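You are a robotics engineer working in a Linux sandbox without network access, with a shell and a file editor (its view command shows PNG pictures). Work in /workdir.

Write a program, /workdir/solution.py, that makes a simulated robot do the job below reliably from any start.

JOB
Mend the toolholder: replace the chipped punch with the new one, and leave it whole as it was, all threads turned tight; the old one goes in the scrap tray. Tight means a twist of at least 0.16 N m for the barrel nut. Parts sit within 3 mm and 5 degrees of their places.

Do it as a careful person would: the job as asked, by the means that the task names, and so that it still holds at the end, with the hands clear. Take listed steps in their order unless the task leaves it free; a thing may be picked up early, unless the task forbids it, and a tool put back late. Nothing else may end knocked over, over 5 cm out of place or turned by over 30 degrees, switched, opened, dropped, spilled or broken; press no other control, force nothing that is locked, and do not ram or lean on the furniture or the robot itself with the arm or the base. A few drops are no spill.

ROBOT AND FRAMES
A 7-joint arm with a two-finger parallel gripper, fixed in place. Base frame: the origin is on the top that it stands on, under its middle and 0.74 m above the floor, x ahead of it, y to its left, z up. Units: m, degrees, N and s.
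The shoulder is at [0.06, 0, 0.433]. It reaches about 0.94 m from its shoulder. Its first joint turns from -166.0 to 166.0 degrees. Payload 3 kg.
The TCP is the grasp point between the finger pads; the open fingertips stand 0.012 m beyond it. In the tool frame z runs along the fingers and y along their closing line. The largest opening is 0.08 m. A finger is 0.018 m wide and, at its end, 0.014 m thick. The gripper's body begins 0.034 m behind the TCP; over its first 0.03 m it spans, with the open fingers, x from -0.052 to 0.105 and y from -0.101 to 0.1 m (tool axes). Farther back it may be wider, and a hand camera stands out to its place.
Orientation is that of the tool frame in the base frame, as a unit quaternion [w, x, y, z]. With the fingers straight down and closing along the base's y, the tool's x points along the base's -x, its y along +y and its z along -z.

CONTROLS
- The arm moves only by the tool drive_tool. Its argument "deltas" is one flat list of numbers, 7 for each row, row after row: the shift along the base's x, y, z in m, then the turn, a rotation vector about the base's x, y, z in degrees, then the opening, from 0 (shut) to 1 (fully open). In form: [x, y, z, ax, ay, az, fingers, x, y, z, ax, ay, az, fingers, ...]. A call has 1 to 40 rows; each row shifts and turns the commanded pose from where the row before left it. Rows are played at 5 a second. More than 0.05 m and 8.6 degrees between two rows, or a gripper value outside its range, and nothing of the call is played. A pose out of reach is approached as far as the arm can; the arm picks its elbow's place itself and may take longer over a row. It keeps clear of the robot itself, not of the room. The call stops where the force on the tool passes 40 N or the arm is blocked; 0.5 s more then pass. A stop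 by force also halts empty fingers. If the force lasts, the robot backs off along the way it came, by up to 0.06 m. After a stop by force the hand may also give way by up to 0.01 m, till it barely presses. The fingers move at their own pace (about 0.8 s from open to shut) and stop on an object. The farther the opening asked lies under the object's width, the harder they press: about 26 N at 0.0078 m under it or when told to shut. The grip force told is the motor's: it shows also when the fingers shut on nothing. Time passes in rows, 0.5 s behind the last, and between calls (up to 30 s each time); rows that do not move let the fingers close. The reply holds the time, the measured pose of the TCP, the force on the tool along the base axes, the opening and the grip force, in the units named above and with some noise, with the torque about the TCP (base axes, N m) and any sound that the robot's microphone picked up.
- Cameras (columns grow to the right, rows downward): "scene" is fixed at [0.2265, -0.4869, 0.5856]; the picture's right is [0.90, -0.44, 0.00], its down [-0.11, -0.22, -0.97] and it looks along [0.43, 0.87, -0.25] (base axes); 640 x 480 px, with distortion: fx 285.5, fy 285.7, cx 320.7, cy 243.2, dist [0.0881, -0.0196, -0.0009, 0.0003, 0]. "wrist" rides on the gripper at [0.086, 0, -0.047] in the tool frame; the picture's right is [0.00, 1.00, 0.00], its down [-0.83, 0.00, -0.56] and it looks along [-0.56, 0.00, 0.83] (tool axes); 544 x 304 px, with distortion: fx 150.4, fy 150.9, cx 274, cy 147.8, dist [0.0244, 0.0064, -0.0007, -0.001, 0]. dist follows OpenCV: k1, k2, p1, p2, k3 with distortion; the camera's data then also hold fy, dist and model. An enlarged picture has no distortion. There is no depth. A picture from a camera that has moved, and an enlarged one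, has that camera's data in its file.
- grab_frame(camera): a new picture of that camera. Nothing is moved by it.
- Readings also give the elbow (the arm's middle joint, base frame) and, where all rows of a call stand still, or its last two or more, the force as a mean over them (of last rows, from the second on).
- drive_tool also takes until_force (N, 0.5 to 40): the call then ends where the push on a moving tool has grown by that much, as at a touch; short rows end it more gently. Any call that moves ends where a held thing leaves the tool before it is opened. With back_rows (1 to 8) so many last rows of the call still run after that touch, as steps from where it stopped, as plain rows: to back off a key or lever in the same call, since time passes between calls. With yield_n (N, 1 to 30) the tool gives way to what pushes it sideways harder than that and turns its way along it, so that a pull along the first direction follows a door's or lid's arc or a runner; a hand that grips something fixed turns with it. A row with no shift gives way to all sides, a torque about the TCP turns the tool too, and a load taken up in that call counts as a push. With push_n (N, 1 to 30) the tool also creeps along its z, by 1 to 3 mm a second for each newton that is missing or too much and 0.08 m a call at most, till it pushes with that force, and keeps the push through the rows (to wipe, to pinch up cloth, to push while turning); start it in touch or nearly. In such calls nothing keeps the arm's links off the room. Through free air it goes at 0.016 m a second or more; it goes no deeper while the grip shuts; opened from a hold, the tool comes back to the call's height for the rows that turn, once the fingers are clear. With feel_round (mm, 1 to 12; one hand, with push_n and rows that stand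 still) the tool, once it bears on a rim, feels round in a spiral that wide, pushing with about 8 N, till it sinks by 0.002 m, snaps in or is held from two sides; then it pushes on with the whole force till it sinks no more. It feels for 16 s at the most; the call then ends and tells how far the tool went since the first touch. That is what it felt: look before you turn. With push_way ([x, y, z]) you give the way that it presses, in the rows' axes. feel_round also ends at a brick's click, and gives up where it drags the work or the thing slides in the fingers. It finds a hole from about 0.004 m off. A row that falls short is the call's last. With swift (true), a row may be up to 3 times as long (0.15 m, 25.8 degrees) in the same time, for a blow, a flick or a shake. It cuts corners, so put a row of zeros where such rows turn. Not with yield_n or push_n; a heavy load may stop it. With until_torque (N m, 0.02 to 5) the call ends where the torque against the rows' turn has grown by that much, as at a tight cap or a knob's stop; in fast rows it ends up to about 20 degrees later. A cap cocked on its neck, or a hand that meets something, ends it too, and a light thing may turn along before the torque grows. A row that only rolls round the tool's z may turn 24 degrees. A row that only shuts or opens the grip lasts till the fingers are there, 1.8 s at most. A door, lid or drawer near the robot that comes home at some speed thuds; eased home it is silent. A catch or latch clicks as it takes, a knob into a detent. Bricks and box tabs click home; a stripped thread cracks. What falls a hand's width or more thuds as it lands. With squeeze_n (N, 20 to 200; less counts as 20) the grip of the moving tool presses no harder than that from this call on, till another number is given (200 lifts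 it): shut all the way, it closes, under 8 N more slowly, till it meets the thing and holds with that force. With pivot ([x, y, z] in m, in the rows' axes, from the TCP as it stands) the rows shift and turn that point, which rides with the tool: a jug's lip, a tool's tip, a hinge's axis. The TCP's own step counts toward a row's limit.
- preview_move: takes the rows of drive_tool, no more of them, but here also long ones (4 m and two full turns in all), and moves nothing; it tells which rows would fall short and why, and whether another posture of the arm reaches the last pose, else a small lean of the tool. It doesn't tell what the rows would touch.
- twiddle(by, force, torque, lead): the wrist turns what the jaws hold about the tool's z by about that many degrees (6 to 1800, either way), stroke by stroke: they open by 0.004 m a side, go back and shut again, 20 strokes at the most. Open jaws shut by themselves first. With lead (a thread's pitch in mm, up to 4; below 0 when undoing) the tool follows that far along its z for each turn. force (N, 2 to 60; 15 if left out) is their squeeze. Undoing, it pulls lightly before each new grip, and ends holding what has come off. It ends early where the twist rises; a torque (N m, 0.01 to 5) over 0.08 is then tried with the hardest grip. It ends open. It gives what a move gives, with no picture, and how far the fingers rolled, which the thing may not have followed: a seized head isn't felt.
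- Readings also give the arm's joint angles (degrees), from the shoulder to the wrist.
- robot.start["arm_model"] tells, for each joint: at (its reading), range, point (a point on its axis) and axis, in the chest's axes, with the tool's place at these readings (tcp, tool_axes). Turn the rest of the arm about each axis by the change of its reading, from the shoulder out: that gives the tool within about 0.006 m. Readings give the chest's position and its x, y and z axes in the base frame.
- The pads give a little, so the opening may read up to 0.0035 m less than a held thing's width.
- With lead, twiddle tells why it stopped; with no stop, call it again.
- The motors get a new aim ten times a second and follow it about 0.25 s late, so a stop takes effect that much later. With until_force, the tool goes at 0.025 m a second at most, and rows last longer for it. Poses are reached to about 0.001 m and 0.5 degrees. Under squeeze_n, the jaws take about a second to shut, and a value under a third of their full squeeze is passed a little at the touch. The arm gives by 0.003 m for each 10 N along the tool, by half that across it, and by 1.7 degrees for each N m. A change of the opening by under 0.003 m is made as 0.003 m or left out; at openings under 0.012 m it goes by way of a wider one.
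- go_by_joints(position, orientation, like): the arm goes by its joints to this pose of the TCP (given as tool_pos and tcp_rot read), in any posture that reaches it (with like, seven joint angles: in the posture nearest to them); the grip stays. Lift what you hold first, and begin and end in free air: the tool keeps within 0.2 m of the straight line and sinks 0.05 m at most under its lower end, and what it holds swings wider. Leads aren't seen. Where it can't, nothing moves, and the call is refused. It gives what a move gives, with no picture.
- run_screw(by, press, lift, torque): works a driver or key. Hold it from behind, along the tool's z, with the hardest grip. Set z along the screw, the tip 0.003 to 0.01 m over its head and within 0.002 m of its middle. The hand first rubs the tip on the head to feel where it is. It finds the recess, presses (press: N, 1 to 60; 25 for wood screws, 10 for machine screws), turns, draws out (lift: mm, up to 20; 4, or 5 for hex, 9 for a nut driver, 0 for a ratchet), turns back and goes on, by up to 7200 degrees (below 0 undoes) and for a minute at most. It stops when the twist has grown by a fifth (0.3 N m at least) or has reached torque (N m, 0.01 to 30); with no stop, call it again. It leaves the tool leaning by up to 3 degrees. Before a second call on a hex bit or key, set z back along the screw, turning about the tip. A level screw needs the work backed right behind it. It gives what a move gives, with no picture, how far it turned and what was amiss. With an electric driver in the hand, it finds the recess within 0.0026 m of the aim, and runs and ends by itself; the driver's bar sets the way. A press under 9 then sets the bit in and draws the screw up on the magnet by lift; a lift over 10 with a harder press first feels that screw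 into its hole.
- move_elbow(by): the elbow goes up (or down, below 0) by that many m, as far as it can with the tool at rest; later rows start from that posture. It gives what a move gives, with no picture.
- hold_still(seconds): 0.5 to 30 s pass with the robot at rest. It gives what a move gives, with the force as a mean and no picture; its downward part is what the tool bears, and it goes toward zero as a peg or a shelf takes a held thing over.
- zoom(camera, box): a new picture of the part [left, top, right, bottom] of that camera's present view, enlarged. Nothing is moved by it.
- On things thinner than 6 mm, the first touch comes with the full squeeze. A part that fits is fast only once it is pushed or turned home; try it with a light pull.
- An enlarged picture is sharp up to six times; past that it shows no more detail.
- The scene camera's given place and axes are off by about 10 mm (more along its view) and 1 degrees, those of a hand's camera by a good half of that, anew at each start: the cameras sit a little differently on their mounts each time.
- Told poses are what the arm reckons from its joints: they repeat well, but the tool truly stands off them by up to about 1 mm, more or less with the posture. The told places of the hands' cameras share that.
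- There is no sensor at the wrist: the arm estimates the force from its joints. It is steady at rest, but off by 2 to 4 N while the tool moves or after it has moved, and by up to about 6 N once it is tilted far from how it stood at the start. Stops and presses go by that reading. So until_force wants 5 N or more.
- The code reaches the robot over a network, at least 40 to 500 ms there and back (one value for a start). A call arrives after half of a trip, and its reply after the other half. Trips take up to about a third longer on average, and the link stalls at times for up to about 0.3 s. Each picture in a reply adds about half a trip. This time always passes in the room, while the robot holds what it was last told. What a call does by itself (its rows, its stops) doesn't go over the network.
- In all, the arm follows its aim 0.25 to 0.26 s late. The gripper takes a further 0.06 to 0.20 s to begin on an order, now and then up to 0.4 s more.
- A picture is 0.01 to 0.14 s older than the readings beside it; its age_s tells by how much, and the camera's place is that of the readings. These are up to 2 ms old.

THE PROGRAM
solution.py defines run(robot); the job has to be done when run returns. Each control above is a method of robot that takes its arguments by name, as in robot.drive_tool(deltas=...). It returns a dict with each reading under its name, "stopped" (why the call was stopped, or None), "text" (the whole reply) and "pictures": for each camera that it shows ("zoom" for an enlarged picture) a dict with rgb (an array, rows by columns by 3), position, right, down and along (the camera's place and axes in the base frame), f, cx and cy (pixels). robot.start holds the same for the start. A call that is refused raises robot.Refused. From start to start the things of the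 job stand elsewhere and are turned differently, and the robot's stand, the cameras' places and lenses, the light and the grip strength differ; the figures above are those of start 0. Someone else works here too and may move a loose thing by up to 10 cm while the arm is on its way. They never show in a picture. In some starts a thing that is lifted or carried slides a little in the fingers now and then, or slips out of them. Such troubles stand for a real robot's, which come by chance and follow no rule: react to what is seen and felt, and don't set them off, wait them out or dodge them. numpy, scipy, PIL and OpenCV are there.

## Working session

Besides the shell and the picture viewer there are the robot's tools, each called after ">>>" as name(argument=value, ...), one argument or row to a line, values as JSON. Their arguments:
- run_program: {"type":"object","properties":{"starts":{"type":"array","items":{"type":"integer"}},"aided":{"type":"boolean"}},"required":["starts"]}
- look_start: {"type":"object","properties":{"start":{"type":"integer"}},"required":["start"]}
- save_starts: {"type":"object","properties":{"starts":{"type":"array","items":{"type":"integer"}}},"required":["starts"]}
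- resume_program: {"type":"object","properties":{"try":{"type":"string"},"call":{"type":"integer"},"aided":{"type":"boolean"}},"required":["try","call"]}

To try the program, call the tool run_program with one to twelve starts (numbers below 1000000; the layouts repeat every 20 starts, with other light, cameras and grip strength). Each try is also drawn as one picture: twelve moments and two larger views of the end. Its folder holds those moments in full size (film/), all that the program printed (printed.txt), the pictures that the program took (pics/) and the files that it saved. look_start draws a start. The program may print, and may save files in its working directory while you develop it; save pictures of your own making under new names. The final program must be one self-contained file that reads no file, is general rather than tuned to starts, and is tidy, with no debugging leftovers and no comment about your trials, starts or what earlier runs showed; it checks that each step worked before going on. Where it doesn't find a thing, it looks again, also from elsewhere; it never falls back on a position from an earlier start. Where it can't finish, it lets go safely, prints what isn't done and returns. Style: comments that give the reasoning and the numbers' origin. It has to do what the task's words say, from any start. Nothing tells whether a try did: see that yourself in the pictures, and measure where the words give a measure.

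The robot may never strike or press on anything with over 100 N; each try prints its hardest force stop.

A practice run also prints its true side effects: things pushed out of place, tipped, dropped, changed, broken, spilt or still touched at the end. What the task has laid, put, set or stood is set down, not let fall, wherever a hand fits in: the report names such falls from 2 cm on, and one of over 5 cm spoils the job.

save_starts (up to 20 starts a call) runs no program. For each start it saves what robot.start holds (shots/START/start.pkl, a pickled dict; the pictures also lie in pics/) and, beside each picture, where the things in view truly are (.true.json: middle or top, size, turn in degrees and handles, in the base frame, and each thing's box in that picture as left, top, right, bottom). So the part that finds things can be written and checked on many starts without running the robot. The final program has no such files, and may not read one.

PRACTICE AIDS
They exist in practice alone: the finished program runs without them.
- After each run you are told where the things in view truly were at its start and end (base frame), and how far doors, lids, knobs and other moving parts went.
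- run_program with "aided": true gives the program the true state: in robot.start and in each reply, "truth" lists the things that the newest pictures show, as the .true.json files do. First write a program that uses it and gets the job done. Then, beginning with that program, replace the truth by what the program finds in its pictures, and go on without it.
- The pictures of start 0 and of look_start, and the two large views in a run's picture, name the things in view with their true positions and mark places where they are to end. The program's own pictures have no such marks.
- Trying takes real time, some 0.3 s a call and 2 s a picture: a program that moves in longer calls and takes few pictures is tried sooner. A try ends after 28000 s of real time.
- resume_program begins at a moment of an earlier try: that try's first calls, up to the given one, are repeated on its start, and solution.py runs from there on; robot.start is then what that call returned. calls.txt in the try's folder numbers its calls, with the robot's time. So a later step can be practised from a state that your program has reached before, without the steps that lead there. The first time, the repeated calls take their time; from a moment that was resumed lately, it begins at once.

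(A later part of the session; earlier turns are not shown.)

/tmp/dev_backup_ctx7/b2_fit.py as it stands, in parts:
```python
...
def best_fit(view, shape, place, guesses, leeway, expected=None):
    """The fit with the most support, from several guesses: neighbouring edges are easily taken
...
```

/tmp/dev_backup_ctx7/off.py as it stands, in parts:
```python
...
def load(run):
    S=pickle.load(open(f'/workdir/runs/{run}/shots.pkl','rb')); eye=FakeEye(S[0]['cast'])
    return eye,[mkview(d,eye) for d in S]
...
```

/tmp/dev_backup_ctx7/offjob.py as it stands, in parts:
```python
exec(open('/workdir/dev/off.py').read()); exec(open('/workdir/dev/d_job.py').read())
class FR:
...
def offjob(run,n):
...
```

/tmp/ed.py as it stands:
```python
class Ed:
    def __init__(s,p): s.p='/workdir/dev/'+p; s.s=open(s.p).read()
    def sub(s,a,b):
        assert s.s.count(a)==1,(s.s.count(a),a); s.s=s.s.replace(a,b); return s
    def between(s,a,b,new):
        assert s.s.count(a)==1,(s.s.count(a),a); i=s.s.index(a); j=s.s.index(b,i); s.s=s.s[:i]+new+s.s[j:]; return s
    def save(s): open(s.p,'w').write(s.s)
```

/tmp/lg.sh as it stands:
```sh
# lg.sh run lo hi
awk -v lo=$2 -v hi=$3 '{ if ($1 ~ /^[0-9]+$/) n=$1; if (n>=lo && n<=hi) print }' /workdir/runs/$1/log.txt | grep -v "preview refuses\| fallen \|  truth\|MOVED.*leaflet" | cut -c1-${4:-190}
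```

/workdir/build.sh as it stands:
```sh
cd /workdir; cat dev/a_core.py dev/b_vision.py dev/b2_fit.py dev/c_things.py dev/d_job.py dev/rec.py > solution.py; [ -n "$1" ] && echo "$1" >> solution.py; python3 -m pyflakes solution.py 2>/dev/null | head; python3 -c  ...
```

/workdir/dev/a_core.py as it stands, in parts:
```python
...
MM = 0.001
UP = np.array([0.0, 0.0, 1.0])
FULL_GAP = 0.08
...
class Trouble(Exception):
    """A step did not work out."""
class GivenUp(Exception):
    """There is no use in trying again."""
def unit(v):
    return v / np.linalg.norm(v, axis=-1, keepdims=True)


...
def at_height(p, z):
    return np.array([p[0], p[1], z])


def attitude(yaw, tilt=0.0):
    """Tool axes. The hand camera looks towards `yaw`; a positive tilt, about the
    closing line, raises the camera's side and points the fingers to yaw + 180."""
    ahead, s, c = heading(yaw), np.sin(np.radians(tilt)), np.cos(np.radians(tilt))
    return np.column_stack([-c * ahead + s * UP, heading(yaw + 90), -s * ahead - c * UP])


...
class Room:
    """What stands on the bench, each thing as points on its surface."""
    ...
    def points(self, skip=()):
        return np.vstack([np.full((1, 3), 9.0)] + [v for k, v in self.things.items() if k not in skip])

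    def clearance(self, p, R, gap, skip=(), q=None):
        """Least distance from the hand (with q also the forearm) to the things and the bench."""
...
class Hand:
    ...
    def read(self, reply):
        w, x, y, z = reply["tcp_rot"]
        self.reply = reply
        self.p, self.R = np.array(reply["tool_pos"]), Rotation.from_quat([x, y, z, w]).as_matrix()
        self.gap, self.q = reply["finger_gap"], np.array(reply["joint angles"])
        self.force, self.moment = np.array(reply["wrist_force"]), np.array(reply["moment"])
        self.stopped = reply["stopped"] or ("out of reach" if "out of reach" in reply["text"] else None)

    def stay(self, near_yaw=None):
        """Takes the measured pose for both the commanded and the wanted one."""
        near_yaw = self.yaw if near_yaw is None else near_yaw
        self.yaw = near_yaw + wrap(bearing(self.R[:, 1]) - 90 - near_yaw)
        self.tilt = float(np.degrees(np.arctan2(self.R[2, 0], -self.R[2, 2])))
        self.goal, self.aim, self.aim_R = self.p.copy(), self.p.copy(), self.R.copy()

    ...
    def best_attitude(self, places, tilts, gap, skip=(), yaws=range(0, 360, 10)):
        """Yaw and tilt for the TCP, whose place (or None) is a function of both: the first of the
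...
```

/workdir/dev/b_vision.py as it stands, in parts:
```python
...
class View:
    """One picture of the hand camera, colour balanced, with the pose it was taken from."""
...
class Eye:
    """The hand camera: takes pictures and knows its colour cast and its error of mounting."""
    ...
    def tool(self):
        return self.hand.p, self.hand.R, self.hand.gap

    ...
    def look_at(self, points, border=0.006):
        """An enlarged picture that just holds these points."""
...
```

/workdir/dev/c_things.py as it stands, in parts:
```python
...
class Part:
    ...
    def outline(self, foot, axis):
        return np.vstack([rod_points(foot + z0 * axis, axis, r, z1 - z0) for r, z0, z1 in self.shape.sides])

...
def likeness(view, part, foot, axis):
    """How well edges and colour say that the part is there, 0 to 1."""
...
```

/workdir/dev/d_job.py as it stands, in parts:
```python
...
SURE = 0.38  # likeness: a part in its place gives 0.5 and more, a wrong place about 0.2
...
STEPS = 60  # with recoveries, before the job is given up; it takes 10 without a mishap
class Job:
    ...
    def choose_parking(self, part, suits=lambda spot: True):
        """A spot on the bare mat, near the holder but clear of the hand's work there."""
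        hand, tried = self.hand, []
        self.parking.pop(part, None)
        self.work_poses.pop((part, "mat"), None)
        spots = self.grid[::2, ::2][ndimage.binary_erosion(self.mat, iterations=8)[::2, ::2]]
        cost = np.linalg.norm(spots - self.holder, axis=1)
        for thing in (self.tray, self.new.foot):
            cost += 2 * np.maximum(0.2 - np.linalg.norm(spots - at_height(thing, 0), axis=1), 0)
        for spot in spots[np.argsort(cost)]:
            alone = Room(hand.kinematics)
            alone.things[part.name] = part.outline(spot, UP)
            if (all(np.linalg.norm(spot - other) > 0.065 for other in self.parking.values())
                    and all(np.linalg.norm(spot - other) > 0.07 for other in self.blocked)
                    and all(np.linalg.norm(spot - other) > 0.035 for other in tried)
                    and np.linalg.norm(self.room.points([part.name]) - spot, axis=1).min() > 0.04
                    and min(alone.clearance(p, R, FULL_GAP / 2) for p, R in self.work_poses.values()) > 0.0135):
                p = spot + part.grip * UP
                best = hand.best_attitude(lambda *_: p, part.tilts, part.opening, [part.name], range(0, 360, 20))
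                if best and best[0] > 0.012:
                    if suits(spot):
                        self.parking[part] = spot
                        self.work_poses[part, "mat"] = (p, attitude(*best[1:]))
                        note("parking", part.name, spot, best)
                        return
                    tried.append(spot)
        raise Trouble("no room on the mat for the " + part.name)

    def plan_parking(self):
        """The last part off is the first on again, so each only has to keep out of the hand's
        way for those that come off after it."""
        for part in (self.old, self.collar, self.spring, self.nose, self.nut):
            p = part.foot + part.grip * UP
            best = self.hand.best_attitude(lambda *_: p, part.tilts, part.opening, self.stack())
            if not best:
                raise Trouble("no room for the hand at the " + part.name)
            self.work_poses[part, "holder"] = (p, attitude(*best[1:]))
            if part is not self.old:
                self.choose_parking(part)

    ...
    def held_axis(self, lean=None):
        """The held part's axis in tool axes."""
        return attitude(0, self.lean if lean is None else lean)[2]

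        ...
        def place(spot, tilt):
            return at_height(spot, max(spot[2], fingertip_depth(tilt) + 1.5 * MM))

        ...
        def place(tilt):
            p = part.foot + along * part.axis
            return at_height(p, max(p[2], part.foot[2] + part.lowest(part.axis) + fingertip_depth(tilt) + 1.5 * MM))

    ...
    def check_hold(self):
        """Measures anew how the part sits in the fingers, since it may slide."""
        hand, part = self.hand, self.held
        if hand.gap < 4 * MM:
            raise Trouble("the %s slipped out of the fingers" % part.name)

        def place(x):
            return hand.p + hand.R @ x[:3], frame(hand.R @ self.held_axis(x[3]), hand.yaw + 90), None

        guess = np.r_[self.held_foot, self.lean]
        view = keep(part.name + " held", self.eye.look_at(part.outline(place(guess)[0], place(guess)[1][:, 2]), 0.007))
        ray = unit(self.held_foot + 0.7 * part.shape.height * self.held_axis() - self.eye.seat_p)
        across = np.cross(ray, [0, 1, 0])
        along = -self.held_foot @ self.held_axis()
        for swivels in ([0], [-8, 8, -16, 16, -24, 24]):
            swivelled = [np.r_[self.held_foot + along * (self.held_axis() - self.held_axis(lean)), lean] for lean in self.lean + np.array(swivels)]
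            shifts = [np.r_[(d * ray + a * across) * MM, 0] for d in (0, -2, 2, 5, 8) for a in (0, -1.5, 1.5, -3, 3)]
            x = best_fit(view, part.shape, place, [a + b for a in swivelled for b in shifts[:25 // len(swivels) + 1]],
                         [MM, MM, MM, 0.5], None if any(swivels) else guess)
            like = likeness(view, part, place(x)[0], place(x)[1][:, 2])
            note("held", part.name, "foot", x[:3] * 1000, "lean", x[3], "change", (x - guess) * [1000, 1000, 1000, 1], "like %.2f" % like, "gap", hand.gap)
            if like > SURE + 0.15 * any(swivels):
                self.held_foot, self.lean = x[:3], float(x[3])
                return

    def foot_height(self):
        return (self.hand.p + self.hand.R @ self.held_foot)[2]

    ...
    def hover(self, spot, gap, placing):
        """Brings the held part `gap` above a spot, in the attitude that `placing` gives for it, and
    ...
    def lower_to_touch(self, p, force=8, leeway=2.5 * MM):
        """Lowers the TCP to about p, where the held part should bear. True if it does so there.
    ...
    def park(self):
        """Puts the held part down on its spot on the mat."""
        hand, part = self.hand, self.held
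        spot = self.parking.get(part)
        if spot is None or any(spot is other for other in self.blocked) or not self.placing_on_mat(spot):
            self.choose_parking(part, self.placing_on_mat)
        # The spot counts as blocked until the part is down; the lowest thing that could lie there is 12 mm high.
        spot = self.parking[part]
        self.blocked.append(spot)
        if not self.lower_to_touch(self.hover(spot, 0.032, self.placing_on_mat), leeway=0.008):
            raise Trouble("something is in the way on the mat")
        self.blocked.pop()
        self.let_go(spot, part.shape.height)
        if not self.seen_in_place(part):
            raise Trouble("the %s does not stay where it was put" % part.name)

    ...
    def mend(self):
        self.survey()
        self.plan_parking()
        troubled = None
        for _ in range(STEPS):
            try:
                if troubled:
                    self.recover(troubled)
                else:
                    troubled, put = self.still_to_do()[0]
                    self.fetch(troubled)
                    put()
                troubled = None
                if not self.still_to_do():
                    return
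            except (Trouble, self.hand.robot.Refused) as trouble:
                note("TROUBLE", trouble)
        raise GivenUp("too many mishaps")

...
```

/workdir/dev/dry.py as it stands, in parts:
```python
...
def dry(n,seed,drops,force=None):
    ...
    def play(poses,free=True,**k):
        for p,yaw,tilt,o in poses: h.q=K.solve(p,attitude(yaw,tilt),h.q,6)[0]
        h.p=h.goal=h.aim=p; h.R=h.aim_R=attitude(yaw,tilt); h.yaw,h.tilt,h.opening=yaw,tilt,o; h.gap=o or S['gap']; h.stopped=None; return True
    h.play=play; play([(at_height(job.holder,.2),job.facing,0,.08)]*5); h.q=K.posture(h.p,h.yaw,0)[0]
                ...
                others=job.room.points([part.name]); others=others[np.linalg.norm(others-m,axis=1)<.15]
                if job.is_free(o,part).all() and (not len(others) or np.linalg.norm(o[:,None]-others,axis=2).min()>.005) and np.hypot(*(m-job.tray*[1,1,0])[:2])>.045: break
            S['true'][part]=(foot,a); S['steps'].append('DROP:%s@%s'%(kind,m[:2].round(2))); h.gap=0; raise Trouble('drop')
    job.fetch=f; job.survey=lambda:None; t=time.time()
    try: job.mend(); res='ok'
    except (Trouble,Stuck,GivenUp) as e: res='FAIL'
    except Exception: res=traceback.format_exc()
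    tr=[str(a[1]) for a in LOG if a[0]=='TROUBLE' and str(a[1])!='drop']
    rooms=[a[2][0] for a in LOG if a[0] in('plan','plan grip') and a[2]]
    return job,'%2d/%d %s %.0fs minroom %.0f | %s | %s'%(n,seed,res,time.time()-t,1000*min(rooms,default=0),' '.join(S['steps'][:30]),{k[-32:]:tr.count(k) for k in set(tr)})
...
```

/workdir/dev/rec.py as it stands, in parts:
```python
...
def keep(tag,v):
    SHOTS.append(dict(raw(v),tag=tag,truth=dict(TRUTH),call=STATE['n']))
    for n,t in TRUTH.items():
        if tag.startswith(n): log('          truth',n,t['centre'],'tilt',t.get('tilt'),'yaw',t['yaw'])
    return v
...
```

View /tmp/a.png

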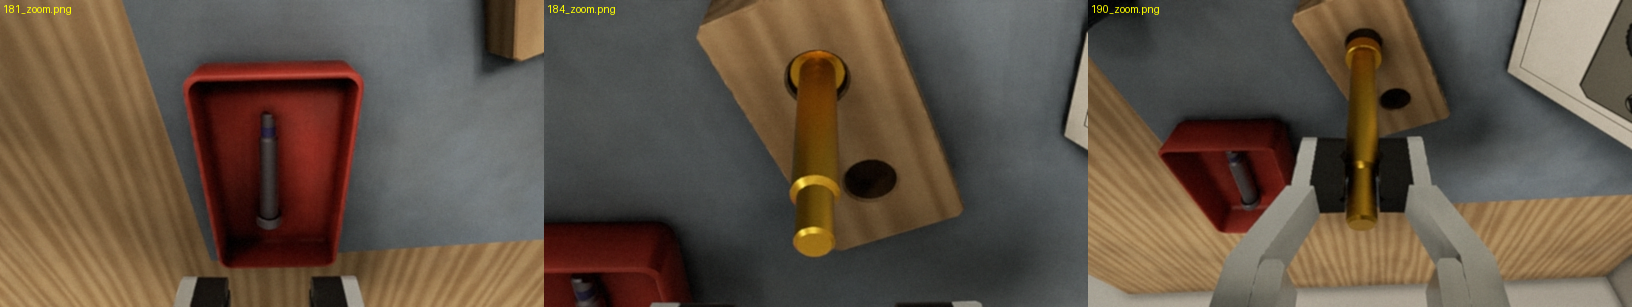

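```bash
cd /workdir && python3 - <<'E'
exec(open('/tmp/ed.py').read())
e=Ed('d_job.py')
e.between('''        guess = np.r_[self.held_foot, self.lean]
''','''    def foot_height(self):''','''        guess, down = np.r_[self.held_foot, self.lean], -hand.R[2]
        view = keep(part.name + " held", self.eye.look_at(part.outline(place(guess)[0], place(guess)[1][:, 2]), 0.007))
        ray = unit(self.held_foot + 0.7 * part.shape.height * self.held_axis() - self.eye.seat_p)
        across, along = np.cross(ray, [0, 1, 0]), -self.held_foot @ self.held_axis()
        # The grip is least sure along the camera's view; a slide goes down or along the part.
        shifts = [(d * ray + a * across) * MM for d in (0, -2, 2, 5, 8) for a in (0, -1.5, 1.5, -3, 3)]
        slides = [d * MM * way for way in (down, self.held_axis() * np.sign(down @ self.held_axis())) for d in range(0, 25, 3)]
        rounds = [([0], shifts + slides), ([-8, 8, -16, 16, -24, 24], shifts[:3] + slides[1:6])]
        for swivels, moves in rounds:
            guesses = [np.r_[self.held_foot + move + along * (self.held_axis() - self.held_axis(lean)), lean]
                       for lean in self.lean + np.array(swivels) for move in moves]
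            x = best_fit(view, part.shape, place, guesses, [MM, MM, MM, 0.5], None if any(swivels) else guess)
            like = likeness(view, part, place(x)[0], place(x)[1][:, 2])
            note("held", part.name, "foot", x[:3] * 1000, "lean", x[3], "change", (x - guess) * [1000, 1000, 1000, 1], "like %.2f" % like, "gap", hand.gap)
            if like > SURE + 0.15 * any(swivels):
                self.held_foot, self.lean = x[:3], float(x[3])
                return

''')
e.sub('''        if not self.lower_to_touch(self.hover(spot, 0.032, self.placing_on_mat), leeway=0.008):
            raise''','''        # An early touch at a second spot too means that the part has slid down in the fingers unseen.
        if not self.lower_to_touch(self.hover(spot, 0.032, self.placing_on_mat), leeway=0.008) and len(self.blocked) < 2:
            raise''')
e.save()
E
cat > /tmp/h314.py <<'E'
exec(open('/workdir/dev/offjob.py').read())
import json
D='/workdir/runs/038_start314/'
def note(*a): print(*a)
job=Job(FR(314)); 
from PIL import Image
p0=json.load(open(D+'pics/000_wrist.json')); p0={k:(np.array(v) if isinstance(v,list) else v) for k,v in p0.items()}; p0['rgb']=np.array(Image.open(D+'pics/000_wrist.png').convert('RGB'))
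a0=json.load(open(D+'.link/answer0')); print(list(a0)[:30])
class R_: start=dict(pictures=dict(wrist=p0))
h=job.hand; st=a0.get('start',a0); h.read({**st,'stopped':None}); eye=job.eye=Eye(R_,h); eye.mount=np.array([0.0007,-0.0029,0.0015,0.0031,0.0092,0.0046]); eye.doubt=.002
for n in (159,163,172,181,226,232):
    h.read(json.load(open(D+'.link/answer%d'%(n-1))) if 'tool_pos' in json.load(open(D+'.link/answer%d'%(n-1))) else None); h.stay(0)
    A=json.load(open(D+'.link/answer%d'%n)); 
    pics=[f for f in sorted(glob.glob(D+'pics/*zoom.json'))]
    P=A['pictures']['zoom']; 
    if n==159: print({k:str(v)[:80] for k,v in P.items()})
    f=min(pics,key=lambda f:np.linalg.norm(np.array(json.load(open(f))['position'])-P['position'])+abs(json.load(open(f))['f']-P['f']))
    P={k:(np.array(v) if isinstance(v,list) else v) for k,v in json.load(open(f)).items()}; P['rgb']=np.array(Image.open(f[:-4]+'png').convert('RGB'))
    v=View(P,eye,eye.tool()); eye.look_at=lambda *a:v
    job.held=job.new; job.held_foot=np.array([0.056,-0.09,55.7])*MM; job.lean=0.; t=time.time(); job.check_hold(); print(n,f[-13:],time.time()-t)
E
python3 /tmp/h314.py
```

```text
['stopped', 'text', 'clock', 'tool_pos', 'tcp_rot', 'wrist_force', 'moment', 'finger_gap', 'grip_force', 'joint angles', 'elbow', 'chest position', 'chest axes', 'truth', 'pictures', 'arm_model']Traceback (most recent call last):
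  File "/tmp/h314.py", line 16, in <module>
    if n==159: print({k:str(v)[:80] for k,v in P.items()})
                                               ^^^^^^^
AttributeError: 'str' object has no attribute 'items'
```

```bash
cd /workdir && python3 - <<'E'
s=open('/tmp/h314.py').read()
i=s.index("    pics=[f"); j=s.index("    P={k:(np.array")
s=s[:i]+"    f=D+'pics/'+A['pictures']['zoom'].split('/')[-1].split('.')[0]+'.json'\n"+s[j:]
open('/tmp/h314.py','w').write(s)
E
python3 /tmp/h314.py 2>&1 | tail -20
```

```text
['stopped', 'text', 'clock', 'tool_pos', 'tcp_rot', 'wrist_force', 'moment', 'finger_gap', 'grip_force', 'joint angles', 'elbow', 'chest position', 'chest axes', 'truth', 'pictures', 'arm_model']
held new punch foot [-0.1019 -0.0072 68.4214] lean -0.005636468761727375 change [-0.1579  0.0828 12.7214 -0.0056] like 0.64 gap 0.0108
159 190_zoom.json 0.819251298904419
held new punch foot [ 0.3119 -0.121  68.2842] lean 0.020043805180718674 change [ 0.2559 -0.031  12.5842  0.02  ] like 0.61 gap 0.0108
163 194_zoom.json 0.7835876941680908
held new punch foot [ 0.11   -0.1014 68.2997] lean 0.046158243128610776 change [ 0.054  -0.0114 12.5997  0.0462] like 0.58 gap 0.0111
172 204_zoom.json 0.7777607440948486
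held new punch foot [ 0.1826 -0.3189 64.7329] lean 0.0014851577410693764 change [ 0.1266 -0.2289  9.0329  0.0015] like 0.46 gap 0.0111
181 214_zoom.json 0.7867181301116943
held new punch foot [-0.721  -0.3082 67.5756] lean -0.01393913739836496 change [-0.777  -0.2182 11.8756 -0.0139] like 0.56 gap 0.0111
226 262_zoom.json 0.7984979152679443
held new punch foot [-0.4838 -0.0239 67.3633] lean -0.0976093087134608 change [-0.5398  0.0661 11.6633 -0.0976] like 0.63 gap 0.0111
232 269_zoom.json 0.7671492099761963
```

```bash
cd /workdir && python3 - <<'E'
exec(open('/tmp/ed.py').read())
e=Ed('d_job.py')
e.between('''        hand, tried = self.hand, []
''','''    def plan_parking(self):''','''        hand, others = self.hand, self.room.points([part.name])
        self.parking.pop(part, None)
        self.work_poses.pop((part, "mat"), None)
        spots = self.grid[::2, ::2][ndimage.binary_erosion(self.mat, iterations=8)[::2, ::2]]

        def distance(place):
            return np.hypot(*(spots - at_height(place, 0))[:, :2].T)

        # Within 0.4 m of the shoulder the arm folds up tightly and gets in its own way.
        cost = distance(self.holder) + 2 * sum(np.maximum(room - distance(place), 0) for place, room in (
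            (self.tray, 0.2), (self.new.foot, 0.2), (hand.kinematics.shoulder, 0.4)))
        left, tries = np.all([distance(other) > 0.065 for other in [*self.parking.values(), *self.blocked, self.holder]], 0), 0
        for k in np.argsort(cost):
            spot, alone = spots[k], Room(hand.kinematics)
            if not left[k] or np.linalg.norm(others - spot, axis=1).min() < 0.04:
                continue
            alone.things[part.name] = part.outline(spot, UP)
            if any(alone.clearance(p, R, FULL_GAP / 2) < 0.0135 for p, R in self.work_poses.values()):
                continue
            p = spot + part.grip * UP
            best = hand.best_attitude(lambda *_: p, part.tilts, part.opening, [part.name], range(0, 360, 20))
            roomy = bool(best) and best[0] > 0.012
            if roomy and suits(spot):
                self.parking[part] = spot
                self.work_poses[part, "mat"] = (p, attitude(*best[1:]))
                note("parking", part.name, spot, best, tries)
                return
            # A spot's neighbours are no better, and each try takes time to reckon.
            left &= distance(spot) > (0.035 if roomy else 0.015)
            tries += 5 if roomy else 1
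            if tries > 120:
                break
        raise Trouble("no room on the mat for the " + part.name)

''')
e.sub('''        troubled = None
        for _ in range(STEPS):
            try:
''','''        troubled, clocks = None, []
        for _ in range(STEPS):
            clocks.append(self.hand.reply["clock"])
            if clocks[-4:].count(clocks[-1]) == 4:
                raise GivenUp("no way on")
            try:
''')
e.save()
e=Ed('rec.py')
e.sub("def note(*a):\n","import time\ndef note(*a):\n    if time.process_time()>1500 and a[0]!='GIVEN UP': raise SystemError('dev cpu cap')\n")
e.save()
E
sed -i "s/    rooms=\[a\[2\]\[0\]/    res+=' r%.2f t%d'%(min(np.hypot(*(s-K.shoulder)[:2]) for s in job.parking.values()),max([a[4] for a in LOG if a[0]=='parking'],default=0)) if job.parking else ''\n    rooms=[a[2][0]/" dev/dry.py
sed -i "s/h.stopped=None; return True/h.stopped=None; h.reply=dict(h.reply,clock=h.reply['clock']+.01); return True/" dev/dry.py
timeout 550 python3 dev/dry.py 0 "[0]" "range(20)" 2>&1 | cut -c1-110 | tail -25
```

```text
 0/0 ok r0.39 t0 9s minroom 12 | nut nos spr col pun pun col spr nos nut | {}
 1/0 ok r0.55 t4 13s minroom 11 | nut nos spr col pun pun col spr nos nut | {}
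 2/0 ok r0.53 t2 10s minroom 12 | nut nos spr col pun pun col spr nos nut | {}
 3/0 ok r0.42 t2 9s minroom 11 | nut nos spr col pun pun col spr nos nut | {}
 4/0 ok r0.41 t16 14s minroom 7 | nut nos spr col pun pun col spr nos nut | {}
 5/0 ok r0.58 t0 12s minroom 11 | nut nos spr col pun pun col spr nos nut | {}
 6/0 ok r0.40 t0 10s minroom 12 | nut nos spr col pun pun col spr nos nut | {}
 7/0 ok r0.42 t0 11s minroom 12 | nut nos spr col pun pun col spr nos nut | {}
 8/0 ok r0.56 t2 11s minroom 7 | nut nos spr col pun pun col spr nos nut | {}
 9/0 ok r0.55 t0 8s minroom 2 | nut nos spr col pun pun col spr nos nut | {}
10/0 ok r0.42 t0 10s minroom 11 | nut nos spr col pun pun col spr nos nut | {}
11/0 ok r0.41 t3 9s minroom 12 | nut nos spr col pun pun col spr nos nut | {}
12/0 ok r0.40 t0 8s minroom 10 | nut nos spr col pun pun col spr nos nut | {}
13/0 ok r0.55 t4 10s minroom 11 | nut nos spr col pun pun col spr nos nut | {}
14/0 ok r0.49 t0 9s minroom 11 | nut nos spr col pun pun col spr nos nut | {}
15/0 ok r0.48 t2 10s minroom 11 | nut nos spr col pun pun col spr nos nut | {}
16/0 ok r0.51 t0 9s minroom 10 | nut nos spr col pun pun col spr nos nut | {}
17/0 ok r0.54 t8 12s minroom 12 | nut nos spr col pun pun col spr nos nut | {}
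18/0 ok r0.42 t3 10s minroom 12 | nut nos spr col pun pun col spr nos nut | {}
19/0 ok r0.50 t4 12s minroom 11 | nut nos spr col pun pun col spr nos nut | {}
```

```bash
cd /workdir && sh build.sh
```

```text
(no output)
```

>>> run_program(
  starts=[320,321,322,323,324,325,326,327,328,329,330,314],
  aided=true,
)

```text
start 320: the program ran to its end; ended at 557 s after 295 calls; force stops 0; side effects: none; picture: runs/039_start320/film.png
truly, at the start (base frame, m): new punch middle [0.196, 0.582, 0.05], turned 56.0 degrees; stripper nose middle [0.148, 0.481, 0.088], turned 45.0 degrees; barrel nut middle [0.148, 0.481, 0.06], turned 45.0 degrees; chipped punch middle [0.148, 0.481, 0.071], turned 45.0 degrees; unit scrap top [0.295, 0.514, 0.004], turned 35.0 degrees; scrap tray middle [0.295, 0.514, 0.014], turned 35.0 degrees; punch block middle [0.21, 0.602, 0.011], turned 56.0 degrees; leaflet middle [0.036, 0.758, 0.133], turned 45.0 degrees
truly, at the end (base frame, m): new punch middle [0.148, 0.481, 0.071], turned 85.0 degrees; stripper nose middle [0.149, 0.481, 0.087], turned 45.0 degrees; barrel nut middle [0.148, 0.481, 0.06], turned -99.0 degrees; chipped punch middle [0.305, 0.512, 0.011], turned 129.0 degrees; unit scrap top [0.294, 0.514, 0.004], turned 35.0 degrees; punch block middle [0.21, 0.602, 0.011], turned 56.0 degrees; scrap tray middle [0.294, 0.514, 0.014], turned 35.0 degrees; leaflet middle [0.036, 0.758, 0.133], turned 45.0 degrees
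0 U ; Done: punch replaced, barrel nut tightened with about 0.24 N m.

start 321: the program ran to its end; ended at 540 s after 336 calls; force stops 0; side effects: none; picture: runs/039_start321/film.png
truly, at the start (base frame, m): new punch middle [0.303, 0.801, 0.05], turned 35.0 degrees; barrel nut middle [0.219, 0.622, 0.06], turned 45.0 degrees; unit scrap top [0.382, 0.66, 0.004], turned 109.0 degrees; screw shank middle [-0.226, 0.361, 0.024], turned 45.0 degrees; punch plate middle [-0.127, 0.325, 0.011], turned 45.0 degrees; guide bush middle [-0.067, 0.265, 0.012], turned 45.0 degrees; guide bush middle [-0.113, 0.219, 0.012], turned 45.0 degrees; leaflet middle [-0.469, 0.363, 0.133], turned 45.0 degrees; die shoe middle [-0.255, 0.148, 0.013], turned 45.0 degrees
truly, at the end (base frame, m): new punch middle [0.219, 0.622, 0.071], turned 179.0 degrees; stripper nose middle [0.219, 0.623, 0.087], turned 72.0 degrees; barrel nut middle [0.219, 0.622, 0.06], turned 125.0 degrees; chipped punch middle [0.357, 0.653, 0.011], turned 17.0 degrees; unit scrap top [0.383, 0.66, 0.004], turned 109.0 degrees; scrap tray middle [0.383, 0.66, 0.014], turned 109.0 degrees; leaflet middle [0.111, 0.875, 0.133], turned 56.0 degrees; punch block middle [0.323, 0.815, 0.011], turned 35.0 degrees
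0 U ; 104 T a part slipped out of the fingers; 269 T the barrel nut is not where it was; Done: punch replaced, barrel nut tightened with about 0.45 N m.

start 322: the program ran to its end; ended at 585 s after 345 calls; force stops 0; side effects: none; picture: runs/039_start322/film.png
truly, at the start (base frame, m): new punch middle [0.294, 0.747, 0.05], turned 47.0 degrees; stripper nose middle [0.184, 0.587, 0.088], turned 45.0 degrees; barrel nut middle [0.184, 0.587, 0.06], turned 45.0 degrees; chipped punch middle [0.184, 0.587, 0.071], turned 45.0 degrees; unit scrap top [0.378, 0.601, 0.004], turned 33.0 degrees; punch plate middle [-0.163, 0.29, 0.011], turned 45.0 degrees; guide bush middle [-0.103, 0.23, 0.012], turned 45.0 degrees; screw shank middle [-0.262, 0.325, 0.024], turned 45.0 degrees; leaflet middle [0.041, 0.789, 0.133], turned 39.0 degrees
truly, at the end (base frame, m): new punch middle [0.184, 0.587, 0.071], turned 48.0 degrees; stripper nose middle [0.184, 0.587, 0.087], turned -85.0 degrees; barrel nut middle [0.184, 0.587, 0.06], turned -106.0 degrees; chipped punch middle [0.379, 0.601, 0.011], turned 121.0 degrees; unit scrap top [0.378, 0.601, 0.004], turned 33.0 degrees; leaflet middle [0.041, 0.789, 0.133], turned 39.0 degrees; scrap tray middle [0.378, 0.601, 0.014], turned 33.0 degrees; punch block middle [0.31, 0.764, 0.011], turned 47.0 degrees
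0 U ; 107 T a part slipped out of the fingers; 254 T the stripper nose is not where it was; Done: punch replaced, barrel nut tightened with about 0.30 N m.

start 323: the program ran to its end; ended at 564 s after 352 calls; force stops 3, the hardest at 40 N; side effects: none; picture: runs/039_start323/film.png
truly, at the start (base frame, m): new punch middle [0.265, 0.743, 0.05], turned 64.0 degrees; barrel nut middle [0.184, 0.587, 0.06], turned 45.0 degrees; unit scrap top [0.401, 0.597, 0.004], turned 83.0 degrees; scrap tray middle [0.401, 0.597, 0.014], turned 83.0 degrees
truly, at the end (base frame, m): new punch middle [0.184, 0.587, 0.071], turned 95.0 degrees; stripper nose middle [0.184, 0.587, 0.087], turned -34.0 degrees; barrel nut middle [0.184, 0.587, 0.06], turned 53.0 degrees; chipped punch middle [0.403, 0.596, 0.011], turned 176.0 degrees; unit scrap top [0.401, 0.597, 0.004], turned 83.0 degrees; leaflet middle [-0.057, 0.656, 0.133], turned 50.0 degrees; punch block middle [0.276, 0.765, 0.011], turned 64.0 degrees; scrap tray middle [0.401, 0.597, 0.014], turned 83.0 degrees
0 U ; 70 T a part slipped out of the fingers; 104 T a part slipped out of the fingers; Done: punch replaced, barrel nut tightened with about 0.59 N m.

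start 324: the program ran to its end; ended at 487 s after 276 calls; force stops 0; side effects: none; picture: runs/039_start324/film.png
truly, at the start (base frame, m): new punch middle [0.332, 0.66, 0.05], turned 18.0 degrees; stripper nose middle [0.184, 0.516, 0.088], turned 45.0 degrees; barrel nut middle [0.184, 0.516, 0.06], turned 45.0 degrees; unit scrap top [0.323, 0.46, 0.004], turned -99.0 degrees; scrap tray middle [0.323, 0.46, 0.014], turned -99.0 degrees
truly, at the end (base frame, m): new punch middle [0.184, 0.516, 0.071], turned 18.0 degrees; stripper nose middle [0.184, 0.516, 0.087], turned 45.0 degrees; barrel nut middle [0.184, 0.516, 0.06], turned -115.0 degrees; chipped punch middle [0.318, 0.453, 0.011], turned 168.0 degrees; unit scrap top [0.323, 0.46, 0.004], turned -99.0 degrees; scrap tray middle [0.323, 0.46, 0.014], turned -99.0 degrees; leaflet middle [0.063, 0.755, 0.133], turned 51.0 degrees; punch block middle [0.355, 0.667, 0.011], turned 18.0 degrees
0 U ; Done: punch replaced, barrel nut tightened with about 0.45 N m.

start 325: the program ran to its end; ended at 506 s after 288 calls; force stops 0; side effects: none; picture: runs/039_start325/film.png
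truly, at the start (base frame, m): new punch middle [0.364, 0.806, 0.05], turned 45.0 degrees; stripper nose middle [0.254, 0.658, 0.088], turned 45.0 degrees; barrel nut middle [0.254, 0.658, 0.06], turned 45.0 degrees; chipped punch middle [0.254, 0.658, 0.071], turned 45.0 degrees; unit scrap top [0.22, 0.76, 0.004], turned 28.0 degrees
truly, at the end (base frame, m): new punch middle [0.254, 0.658, 0.071], turned 164.0 degrees; stripper nose middle [0.255, 0.658, 0.087], turned 65.0 degrees; barrel nut middle [0.254, 0.658, 0.06], turned -134.0 degrees; chipped punch middle [0.222, 0.759, 0.011], turned 119.0 degrees; unit scrap top [0.22, 0.76, 0.004], turned 28.0 degrees; scrap tray middle [0.22, 0.76, 0.014], turned 28.0 degrees; punch block middle [0.381, 0.823, 0.011], turned 45.0 degrees; leaflet middle [0.102, 0.915, 0.133], turned 48.0 degrees
0 U ; Done: punch replaced, barrel nut tightened with about 0.47 N m.

start 326: the program ran to its end; ended at 562 s after 304 calls; force stops 0; side effects: none; picture: runs/039_start326/film.png
truly, at the start (base frame, m): new punch middle [0.327, 0.659, 0.05], turned 58.0 degrees; stripper nose middle [0.29, 0.552, 0.088], turned 45.0 degrees; barrel nut middle [0.29, 0.552, 0.06], turned 45.0 degrees; chipped punch middle [0.29, 0.552, 0.071], turned 45.0 degrees; unit scrap top [0.451, 0.483, 0.004], turned 44.0 degrees; scrap tray middle [0.451, 0.483, 0.014], turned 44.0 degrees; punch block middle [0.34, 0.679, 0.011], turned 58.0 degrees
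truly, at the end (base frame, m): new punch middle [0.29, 0.552, 0.071], turned 58.0 degrees; stripper nose middle [0.29, 0.552, 0.087], turned 155.0 degrees; barrel nut middle [0.29, 0.552, 0.06], turned 134.0 degrees; chipped punch middle [0.467, 0.492, 0.011], turned 138.0 degrees; unit scrap top [0.451, 0.483, 0.004], turned 44.0 degrees; punch block middle [0.34, 0.679, 0.011], turned 58.0 degrees; scrap tray middle [0.451, 0.483, 0.014], turned 44.0 degrees; leaflet middle [0.213, 0.819, 0.133], turned 42.0 degrees
0 U ; Done: punch replaced, barrel nut tightened with about 0.35 N m.

start 327: the program ran to its end; ended at 496 s after 285 calls; force stops 0; side effects: none; picture: runs/039_start327/film.png
truly, at the start (base frame, m): new punch middle [0.303, 0.559, 0.05], turned 35.0 degrees; stripper nose middle [0.184, 0.516, 0.088], turned 45.0 degrees; barrel nut middle [0.184, 0.516, 0.06], turned 45.0 degrees; chipped punch middle [0.184, 0.516, 0.071], turned 45.0 degrees; unit scrap top [0.126, 0.616, 0.004], turned 10.0 degrees; scrap tray middle [0.126, 0.616, 0.014], turned 10.0 degrees; punch block middle [0.323, 0.573, 0.011], turned 35.0 degrees; leaflet middle [-0.021, 0.734, 0.133], turned 45.0 degrees
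truly, at the end (base frame, m): new punch middle [0.184, 0.517, 0.071], turned -115.0 degrees; stripper nose middle [0.184, 0.517, 0.087], turned 55.0 degrees; barrel nut middle [0.184, 0.516, 0.06], turned -126.0 degrees; chipped punch middle [0.136, 0.616, 0.011], turned 94.0 degrees; unit scrap top [0.127, 0.616, 0.004], turned 10.0 degrees; scrap tray middle [0.127, 0.616, 0.014], turned 10.0 degrees; punch block middle [0.323, 0.573, 0.011], turned 35.0 degrees; leaflet middle [-0.021, 0.734, 0.133], turned 45.0 degrees
0 U ; 116 U ; Done: punch replaced, barrel nut tightened with about 0.47 N m.

start 328: the program ran to its end; ended at 663 s after 369 calls; force stops 0; side effects: none; picture: runs/039_start328/film.png
truly, at the start (base frame, m): new punch middle [0.316, 0.786, 0.05], turned 44.0 degrees; stripper nose middle [0.219, 0.622, 0.088], turned 45.0 degrees; barrel nut middle [0.219, 0.622, 0.06], turned 45.0 degrees; chipped punch middle [0.219, 0.622, 0.071], turned 45.0 degrees; unit scrap top [0.396, 0.704, 0.004], turned 41.0 degrees; scrap tray middle [0.396, 0.704, 0.014], turned 41.0 degrees
truly, at the end (base frame, m): new punch middle [0.219, 0.622, 0.071], turned 123.0 degrees; stripper nose middle [0.219, 0.623, 0.087], turned -25.0 degrees; barrel nut middle [0.219, 0.622, 0.06], turned -125.0 degrees; chipped punch middle [0.38, 0.688, 0.011], turned 140.0 degrees; unit scrap top [0.396, 0.704, 0.004], turned 41.0 degrees; leaflet middle [0.096, 0.839, 0.133], turned 58.0 degrees; scrap tray middle [0.396, 0.704, 0.014], turned 41.0 degrees; punch block middle [0.333, 0.803, 0.011], turned 44.0 degrees
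0 U ; 202 T the punch collar is not where it was; Done: punch replaced, barrel nut tightened with about 0.33 N m.

start 329: the program ran to its end; ended at 521 s after 313 calls; force stops 0; side effects: none; picture: runs/039_start329/film.png
truly, at the start (base frame, m): new punch middle [0.305, 0.7, 0.05], turned 40.0 degrees; stripper nose middle [0.219, 0.622, 0.088], turned 45.0 degrees; barrel nut middle [0.219, 0.622, 0.06], turned 45.0 degrees; chipped punch middle [0.219, 0.622, 0.071], turned 45.0 degrees; unit scrap top [0.195, 0.794, 0.004], turned -135.0 degrees; punch plate middle [-0.127, 0.325, 0.011], turned 45.0 degrees
truly, at the end (base frame, m): new punch middle [0.219, 0.622, 0.071], turned 39.0 degrees; stripper nose middle [0.22, 0.622, 0.087], turned -105.0 degrees; barrel nut middle [0.219, 0.622, 0.06], turned -175.0 degrees; chipped punch middle [0.196, 0.796, 0.011], turned -14.0 degrees; unit scrap top [0.195, 0.794, 0.004], turned -135.0 degrees; punch block middle [0.323, 0.716, 0.011], turned 40.0 degrees; scrap tray middle [0.195, 0.794, 0.014], turned -135.0 degrees; leaflet middle [0.012, 0.855, 0.133], turned 45.0 degrees
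0 U ; 196 T the stripper spring is not where it was; Done: punch replaced, barrel nut tightened with about 0.29 N m.

start 330: the program ran to its end; ended at 486 s after 283 calls; force stops 0; side effects: none; picture: runs/039_start330/film.png
truly, at the start (base frame, m): new punch middle [0.722, 0.333, 0.05], turned -19.0 degrees; stripper nose middle [0.545, 0.285, 0.088], turned 0.0 degrees; barrel nut middle [0.545, 0.285, 0.06], turned 0.0 degrees; chipped punch middle [0.545, 0.285, 0.071], turned 0.0 degrees; unit scrap top [0.579, 0.392, 0.004], turned 38.0 degrees; scrap tray middle [0.579, 0.392, 0.014], turned 38.0 degrees
truly, at the end (base frame, m): new punch middle [0.545, 0.285, 0.071], turned 82.0 degrees; stripper nose middle [0.546, 0.285, 0.087], turned 50.0 degrees; barrel nut middle [0.545, 0.285, 0.06], turned 155.0 degrees; chipped punch middle [0.577, 0.387, 0.011], turned 128.0 degrees; unit scrap top [0.579, 0.392, 0.004], turned 38.0 degrees; scrap tray middle [0.579, 0.392, 0.014], turned 38.0 degrees; punch block middle [0.744, 0.325, 0.011], turned -19.0 degrees; leaflet middle [0.537, 0.596, 0.133], turned 1.0 degrees
0 U ; Done: punch replaced, barrel nut tightened with about 0.58 N m.

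start 314: the program ran to its end; ended at 470 s after 280 calls; force stops 0; side effects: none; picture: runs/039_start314/film.png
truly, at the start (base frame, m): new punch middle [0.23, 0.665, 0.05], turned 64.0 degrees; stripper nose middle [0.219, 0.552, 0.088], turned 45.0 degrees; barrel nut middle [0.219, 0.552, 0.06], turned 45.0 degrees; chipped punch middle [0.219, 0.552, 0.071], turned 45.0 degrees; unit scrap top [0.417, 0.685, 0.004], turned 41.0 degrees
truly, at the end (base frame, m): new punch middle [0.219, 0.552, 0.071], turned 14.0 degrees; stripper nose middle [0.219, 0.552, 0.087], turned 65.0 degrees; barrel nut middle [0.219, 0.552, 0.06], turned -133.0 degrees; chipped punch middle [0.416, 0.682, 0.011], turned 129.0 degrees; unit scrap top [0.417, 0.685, 0.004], turned 41.0 degrees; punch block middle [0.24, 0.687, 0.011], turned 64.0 degrees; leaflet middle [-0.021, 0.682, 0.133], turned 45.0 degrees; scrap tray middle [0.417, 0.685, 0.014], turned 41.0 degrees
0 U ; Done: punch replaced, barrel nut tightened with about 0.43 N m.
```

```bash
cd /workdir; grep -n STOP runs/039_start323/log.txt | cut -c1-230; sh /tmp/lg.sh 039_start323 66 125 170; echo; sh /tmp/lg.sh 039_start328 200 275 150 | grep -v "candidates"
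```

```text
21:      STOP 70 stopped in row 8: the held thing left the tool; the commanded pose is now the measured one 0.0078 [0.1831, 0.586, 0.1523]
51:      STOP 104 stopped in row 7: the held thing left the tool; the commanded pose is now the measured one 0.0138 [0.183, 0.587, 0.1468]
59:      STOP 120 stopped in row 3: the force on the tool passed its limit at 40 N (the readings are from after the stop); the commanded pose is now the measured one 0.0419 [0.1835, 0.5867, 0.0864]
61:      STOP 124 stopped in row 3: the force on the tool passed its limit at 40 N (the readings are from after the stop); the commanded pose is now the measured one 0.0419 [0.1839, 0.5872, 0.0869]
64:      STOP 134 stopped in row 4: the force on the tool passed its limit at 40 N (the readings are from after the stop); the commanded pose is now the measured one 0.0419 [0.1836, 0.5866, 0.0887]
 68 111.3 unscrew 1260 -0.08 [-0.6  1.4 -1.4] None
      STOP 70 stopped in row 8: the held thing left the tool; the commanded pose is now the measured one 0.0078 [0.1831, 0.586, 0.1523]
 70 115.1 TROUBLE a part slipped out of the fingers
 74 117.5 fitted barrel nut [-0.1628 -0.2051 -0.048 ] like 0.23
 77 122.8 fitted barrel nut [0.093  0.075  0.2916] like 0.26
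 80 126.3 fitted barrel nut [-0.1141 -0.0384  0.4688] like 0.34
 89 136.8 searching barrel nut [0.1833, 0.5863, 0.0]
 89 136.8 candidates barrel nut [(0.13, array([0.179, 0.58 ])), (0.18, array([0.205, 0.599])), (-0.03, array([0.048, 0.64 ])), (-0.05, array([0.122, 0.706])), (0.06, arra
 95 154.5 examined barrel nut [0.1821 0.5885 0.0457] [ 0.0638 -0.0934  0.9936] 0.724
 98 157.9 sight new punch [0.2648 0.7432 0.0098] moved [ 1.3296 -0.5307 -0.1936] like 0.74
 98 157.9 plan grip barrel nut (0.024596465323962313, 194.35346760376893, 0, 0.06365694289663563, 0.05) 1
103 166.0 gripped barrel nut 0.0419 30.2 [ 0.0026 -0.1986  1.3262] None
      STOP 104 stopped in row 7: the held thing left the tool; the commanded pose is now the measured one 0.0138 [0.183, 0.587, 0.1468]
104 167.7 TROUBLE a part slipped out of the fingers
108 170.1 fitted barrel nut [ 0.2011 -0.0804  5.7375] like 0.73
111 173.0 sight new punch [0.2654 0.7429 0.0097] moved [ 0.5865 -0.2434 -0.2574] like 0.76
111 173.0 plan grip barrel nut (0.024960000000000003, 190.0, 0, 0.058, 0.05) 1
116 181.6 gripped barrel nut 0.0419 30.1 [ 0.3026  0.3014 -0.4375] None
      STOP 120 stopped in row 3: the force on the tool passed its limit at 40 N (the readings are from after the stop); the commanded pose is now the measured one 0.0419 
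120 187.1 unscrew 1050 -0.16 [-2.  -0.7 -0.8] stopped in row 3: the force on the tool passed its
      STOP 124 stopped in row 3: the force on the tool passed its limit at 40 N (the readings are from after the stop); the commanded pose is now the measured one 0.0419 
124 191.6 unscrew 1071 -0.24 [-2.  -0.2 -2.4] stopped in row 3: the force on the tool passed its

202 365.7 sight punch collar [0.2476 0.5457 0.    ] moved [-2.5078 -5.9869  0.0002] like 0.04
202 365.7 TROUBLE the punch collar is not where it was
206 371.4 sight punch collar [0.2421 0.5597 0.    ] moved [-8.  8.  0.] like 0.00
215 388.1 searching punch collar [0.2501, 0.5517, 0.0]
221 403.1 examined punch collar [0.1982 0.4696 0.0004] [0.0056 0.0083 1.    ] 0.8025
224 407.1 fitted new punch [-0.3757 -0.2037 -0.3178] like 0.71
227 412.2 sight barrel nut [ 0.0016  0.5523 -0.0002] moved [ 0.1515  0.1819 -0.2376] like 0.74
230 416.9 sight stripper nose [ 0.1215  0.6115 -0.0004] moved [ 0.168  -0.6538 -0.3911] like 0.79
233 419.8 sight stripper spring [ 0.1599  0.5518 -0.    ] moved [-0.2155  0.0459 -0.0253] like 0.27
242 432.2 searching stripper spring [0.1601, 0.5518, 0.0]
248 442.0 examined stripper spring [0.1595 0.5514 0.0004] [0.0093 0.0015 1.    ] 0.9182
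248 442.0 plan grip punch collar (0.024390000000000002, 220.0, 45, 0.046, 0.016) 1
252 450.2 sight punch collar [ 0.1979  0.4695 -0.0003] moved [-0.3283 -0.1298 -0.3091] like 0.80
255 455.5 gripped punch collar 0.0294 30.5 [-0.0085  0.0998  0.2508] None
257 457.3 held punch collar foot [-11.6936  -0.0658  12.1398] lean 45.05 change [ 0.0833 -0.1499  0.4408  0.0485] like 0.77 gap 0.0294
257 457.3 plan punch collar (0.025, 220.0, 45.048544944020655)
260 462.5 held punch collar foot [-11.8359  -0.0684  12.1785] lean 45.14 change [-0.1423 -0.0027  0.0387  0.0867] like 0.74 gap 0.0294
263 472.2 touch punch collar [-0.4001 -0.4796 -0.7801] stopped in row 9: the force on the tool changed by [0.1 1.8 0.3]
268 479.0 fitted punch collar [-0.1524 -0.2377 -0.2761] like 0.58
268 479.0 plan grip stripper spring (0.010945222807146406, 219.99999999999997, 45, 0.042, 0.019) 1
272 485.4 sight stripper spring [0.1602 0.552  0.0001] moved [0.7392 0.5244 0.1097] like 0.89
275 491.3 gripped stripper spring 0.0254 30.8 [-0.13    0.3466  0.    ] None
```

```bash
cd /workdir && sh /tmp/lg.sh 039_start323 116 142 230; grep "truth barrel" runs/039_start323/log.txt | head -12; sed -n 116,138p runs/039_start323/calls.txt | cut -c1-200
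```

```text
116 181.6 gripped barrel nut 0.0419 30.1 [ 0.3026  0.3014 -0.4375] None
      STOP 120 stopped in row 3: the force on the tool passed its limit at 40 N (the readings are from after the stop); the commanded pose is now the measured one 0.0419 [0.1835, 0.5867, 0.0864]
120 187.1 unscrew 1050 -0.16 [-2.  -0.7 -0.8] stopped in row 3: the force on the tool passed its
      STOP 124 stopped in row 3: the force on the tool passed its limit at 40 N (the readings are from after the stop); the commanded pose is now the measured one 0.0419 [0.1839, 0.5872, 0.0869]
124 191.6 unscrew 1071 -0.24 [-2.  -0.2 -2.4] stopped in row 3: the force on the tool passed its
128 197.2 unscrew 1251 -0.47 [-2.5 -4.6  0.7] None
      STOP 134 stopped in row 4: the force on the tool passed its limit at 40 N (the readings are from after the stop); the commanded pose is now the measured one 0.0419 [0.1836, 0.5866, 0.0887]
134 206.2 unscrew 1297 -0.39 [-2.4  1.8 -0.9] stopped in row 4: the force on the tool passed its
140 214.2 unscrew 1477 -0.23 [-0.9 -0.1 -0.5] None
          truth barrel nut [0.184, 0.586, 0.074] tilt 6 yaw -132.0
          truth barrel nut [0.184, 0.586, 0.074] tilt 6 yaw -132.0
          truth barrel nut [0.184, 0.586, 0.074] tilt 6 yaw -132.0
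          truth barrel nut [0.184, 0.586, 0.074] tilt 6 yaw -132.0
          truth barrel nut [0.184, 0.586, 0.074] tilt 6 yaw -132.0
          truth barrel nut [0.184, 0.587, 0.066] tilt 0 yaw -133.0
          truth barrel nut [0.183, 0.587, 0.153] tilt 0 yaw 50.0
          truth barrel nut [0.014, 0.418, 0.061] tilt 0 yaw 57.0
          truth barrel nut [0.014, 0.417, 0.029] tilt 0 yaw 56.0
          truth barrel nut [0.014, 0.417, 0.029] tilt 0 yaw 56.0
          truth barrel nut [0.014, 0.417, 0.06] tilt 0 yaw 56.0
          truth barrel nut [0.184, 0.587, 0.15] tilt 0 yaw 56.0
116 181.6 s drive_tool
117 182.8 s drive_tool
118 184.8 s drive_tool
119 186.1 s drive_tool
120 187.1 s drive_tool
121 188.4 s drive_tool
122 189.2 s drive_tool
123 190.5 s drive_tool
124 191.6 s drive_tool
125 192.9 s drive_tool
126 193.7 s drive_tool
127 195.0 s drive_tool
128 197.2 s drive_tool
129 198.7 s drive_tool
130 199.5 s drive_tool
131 201.3 s drive_tool
132 203.5 s drive_tool
133 204.9 s drive_tool
134 206.2 s drive_tool
135 207.8 s drive_tool
136 208.6 s drive_tool
137 209.6 s drive_tool
138 210.8 s drive_tool
```

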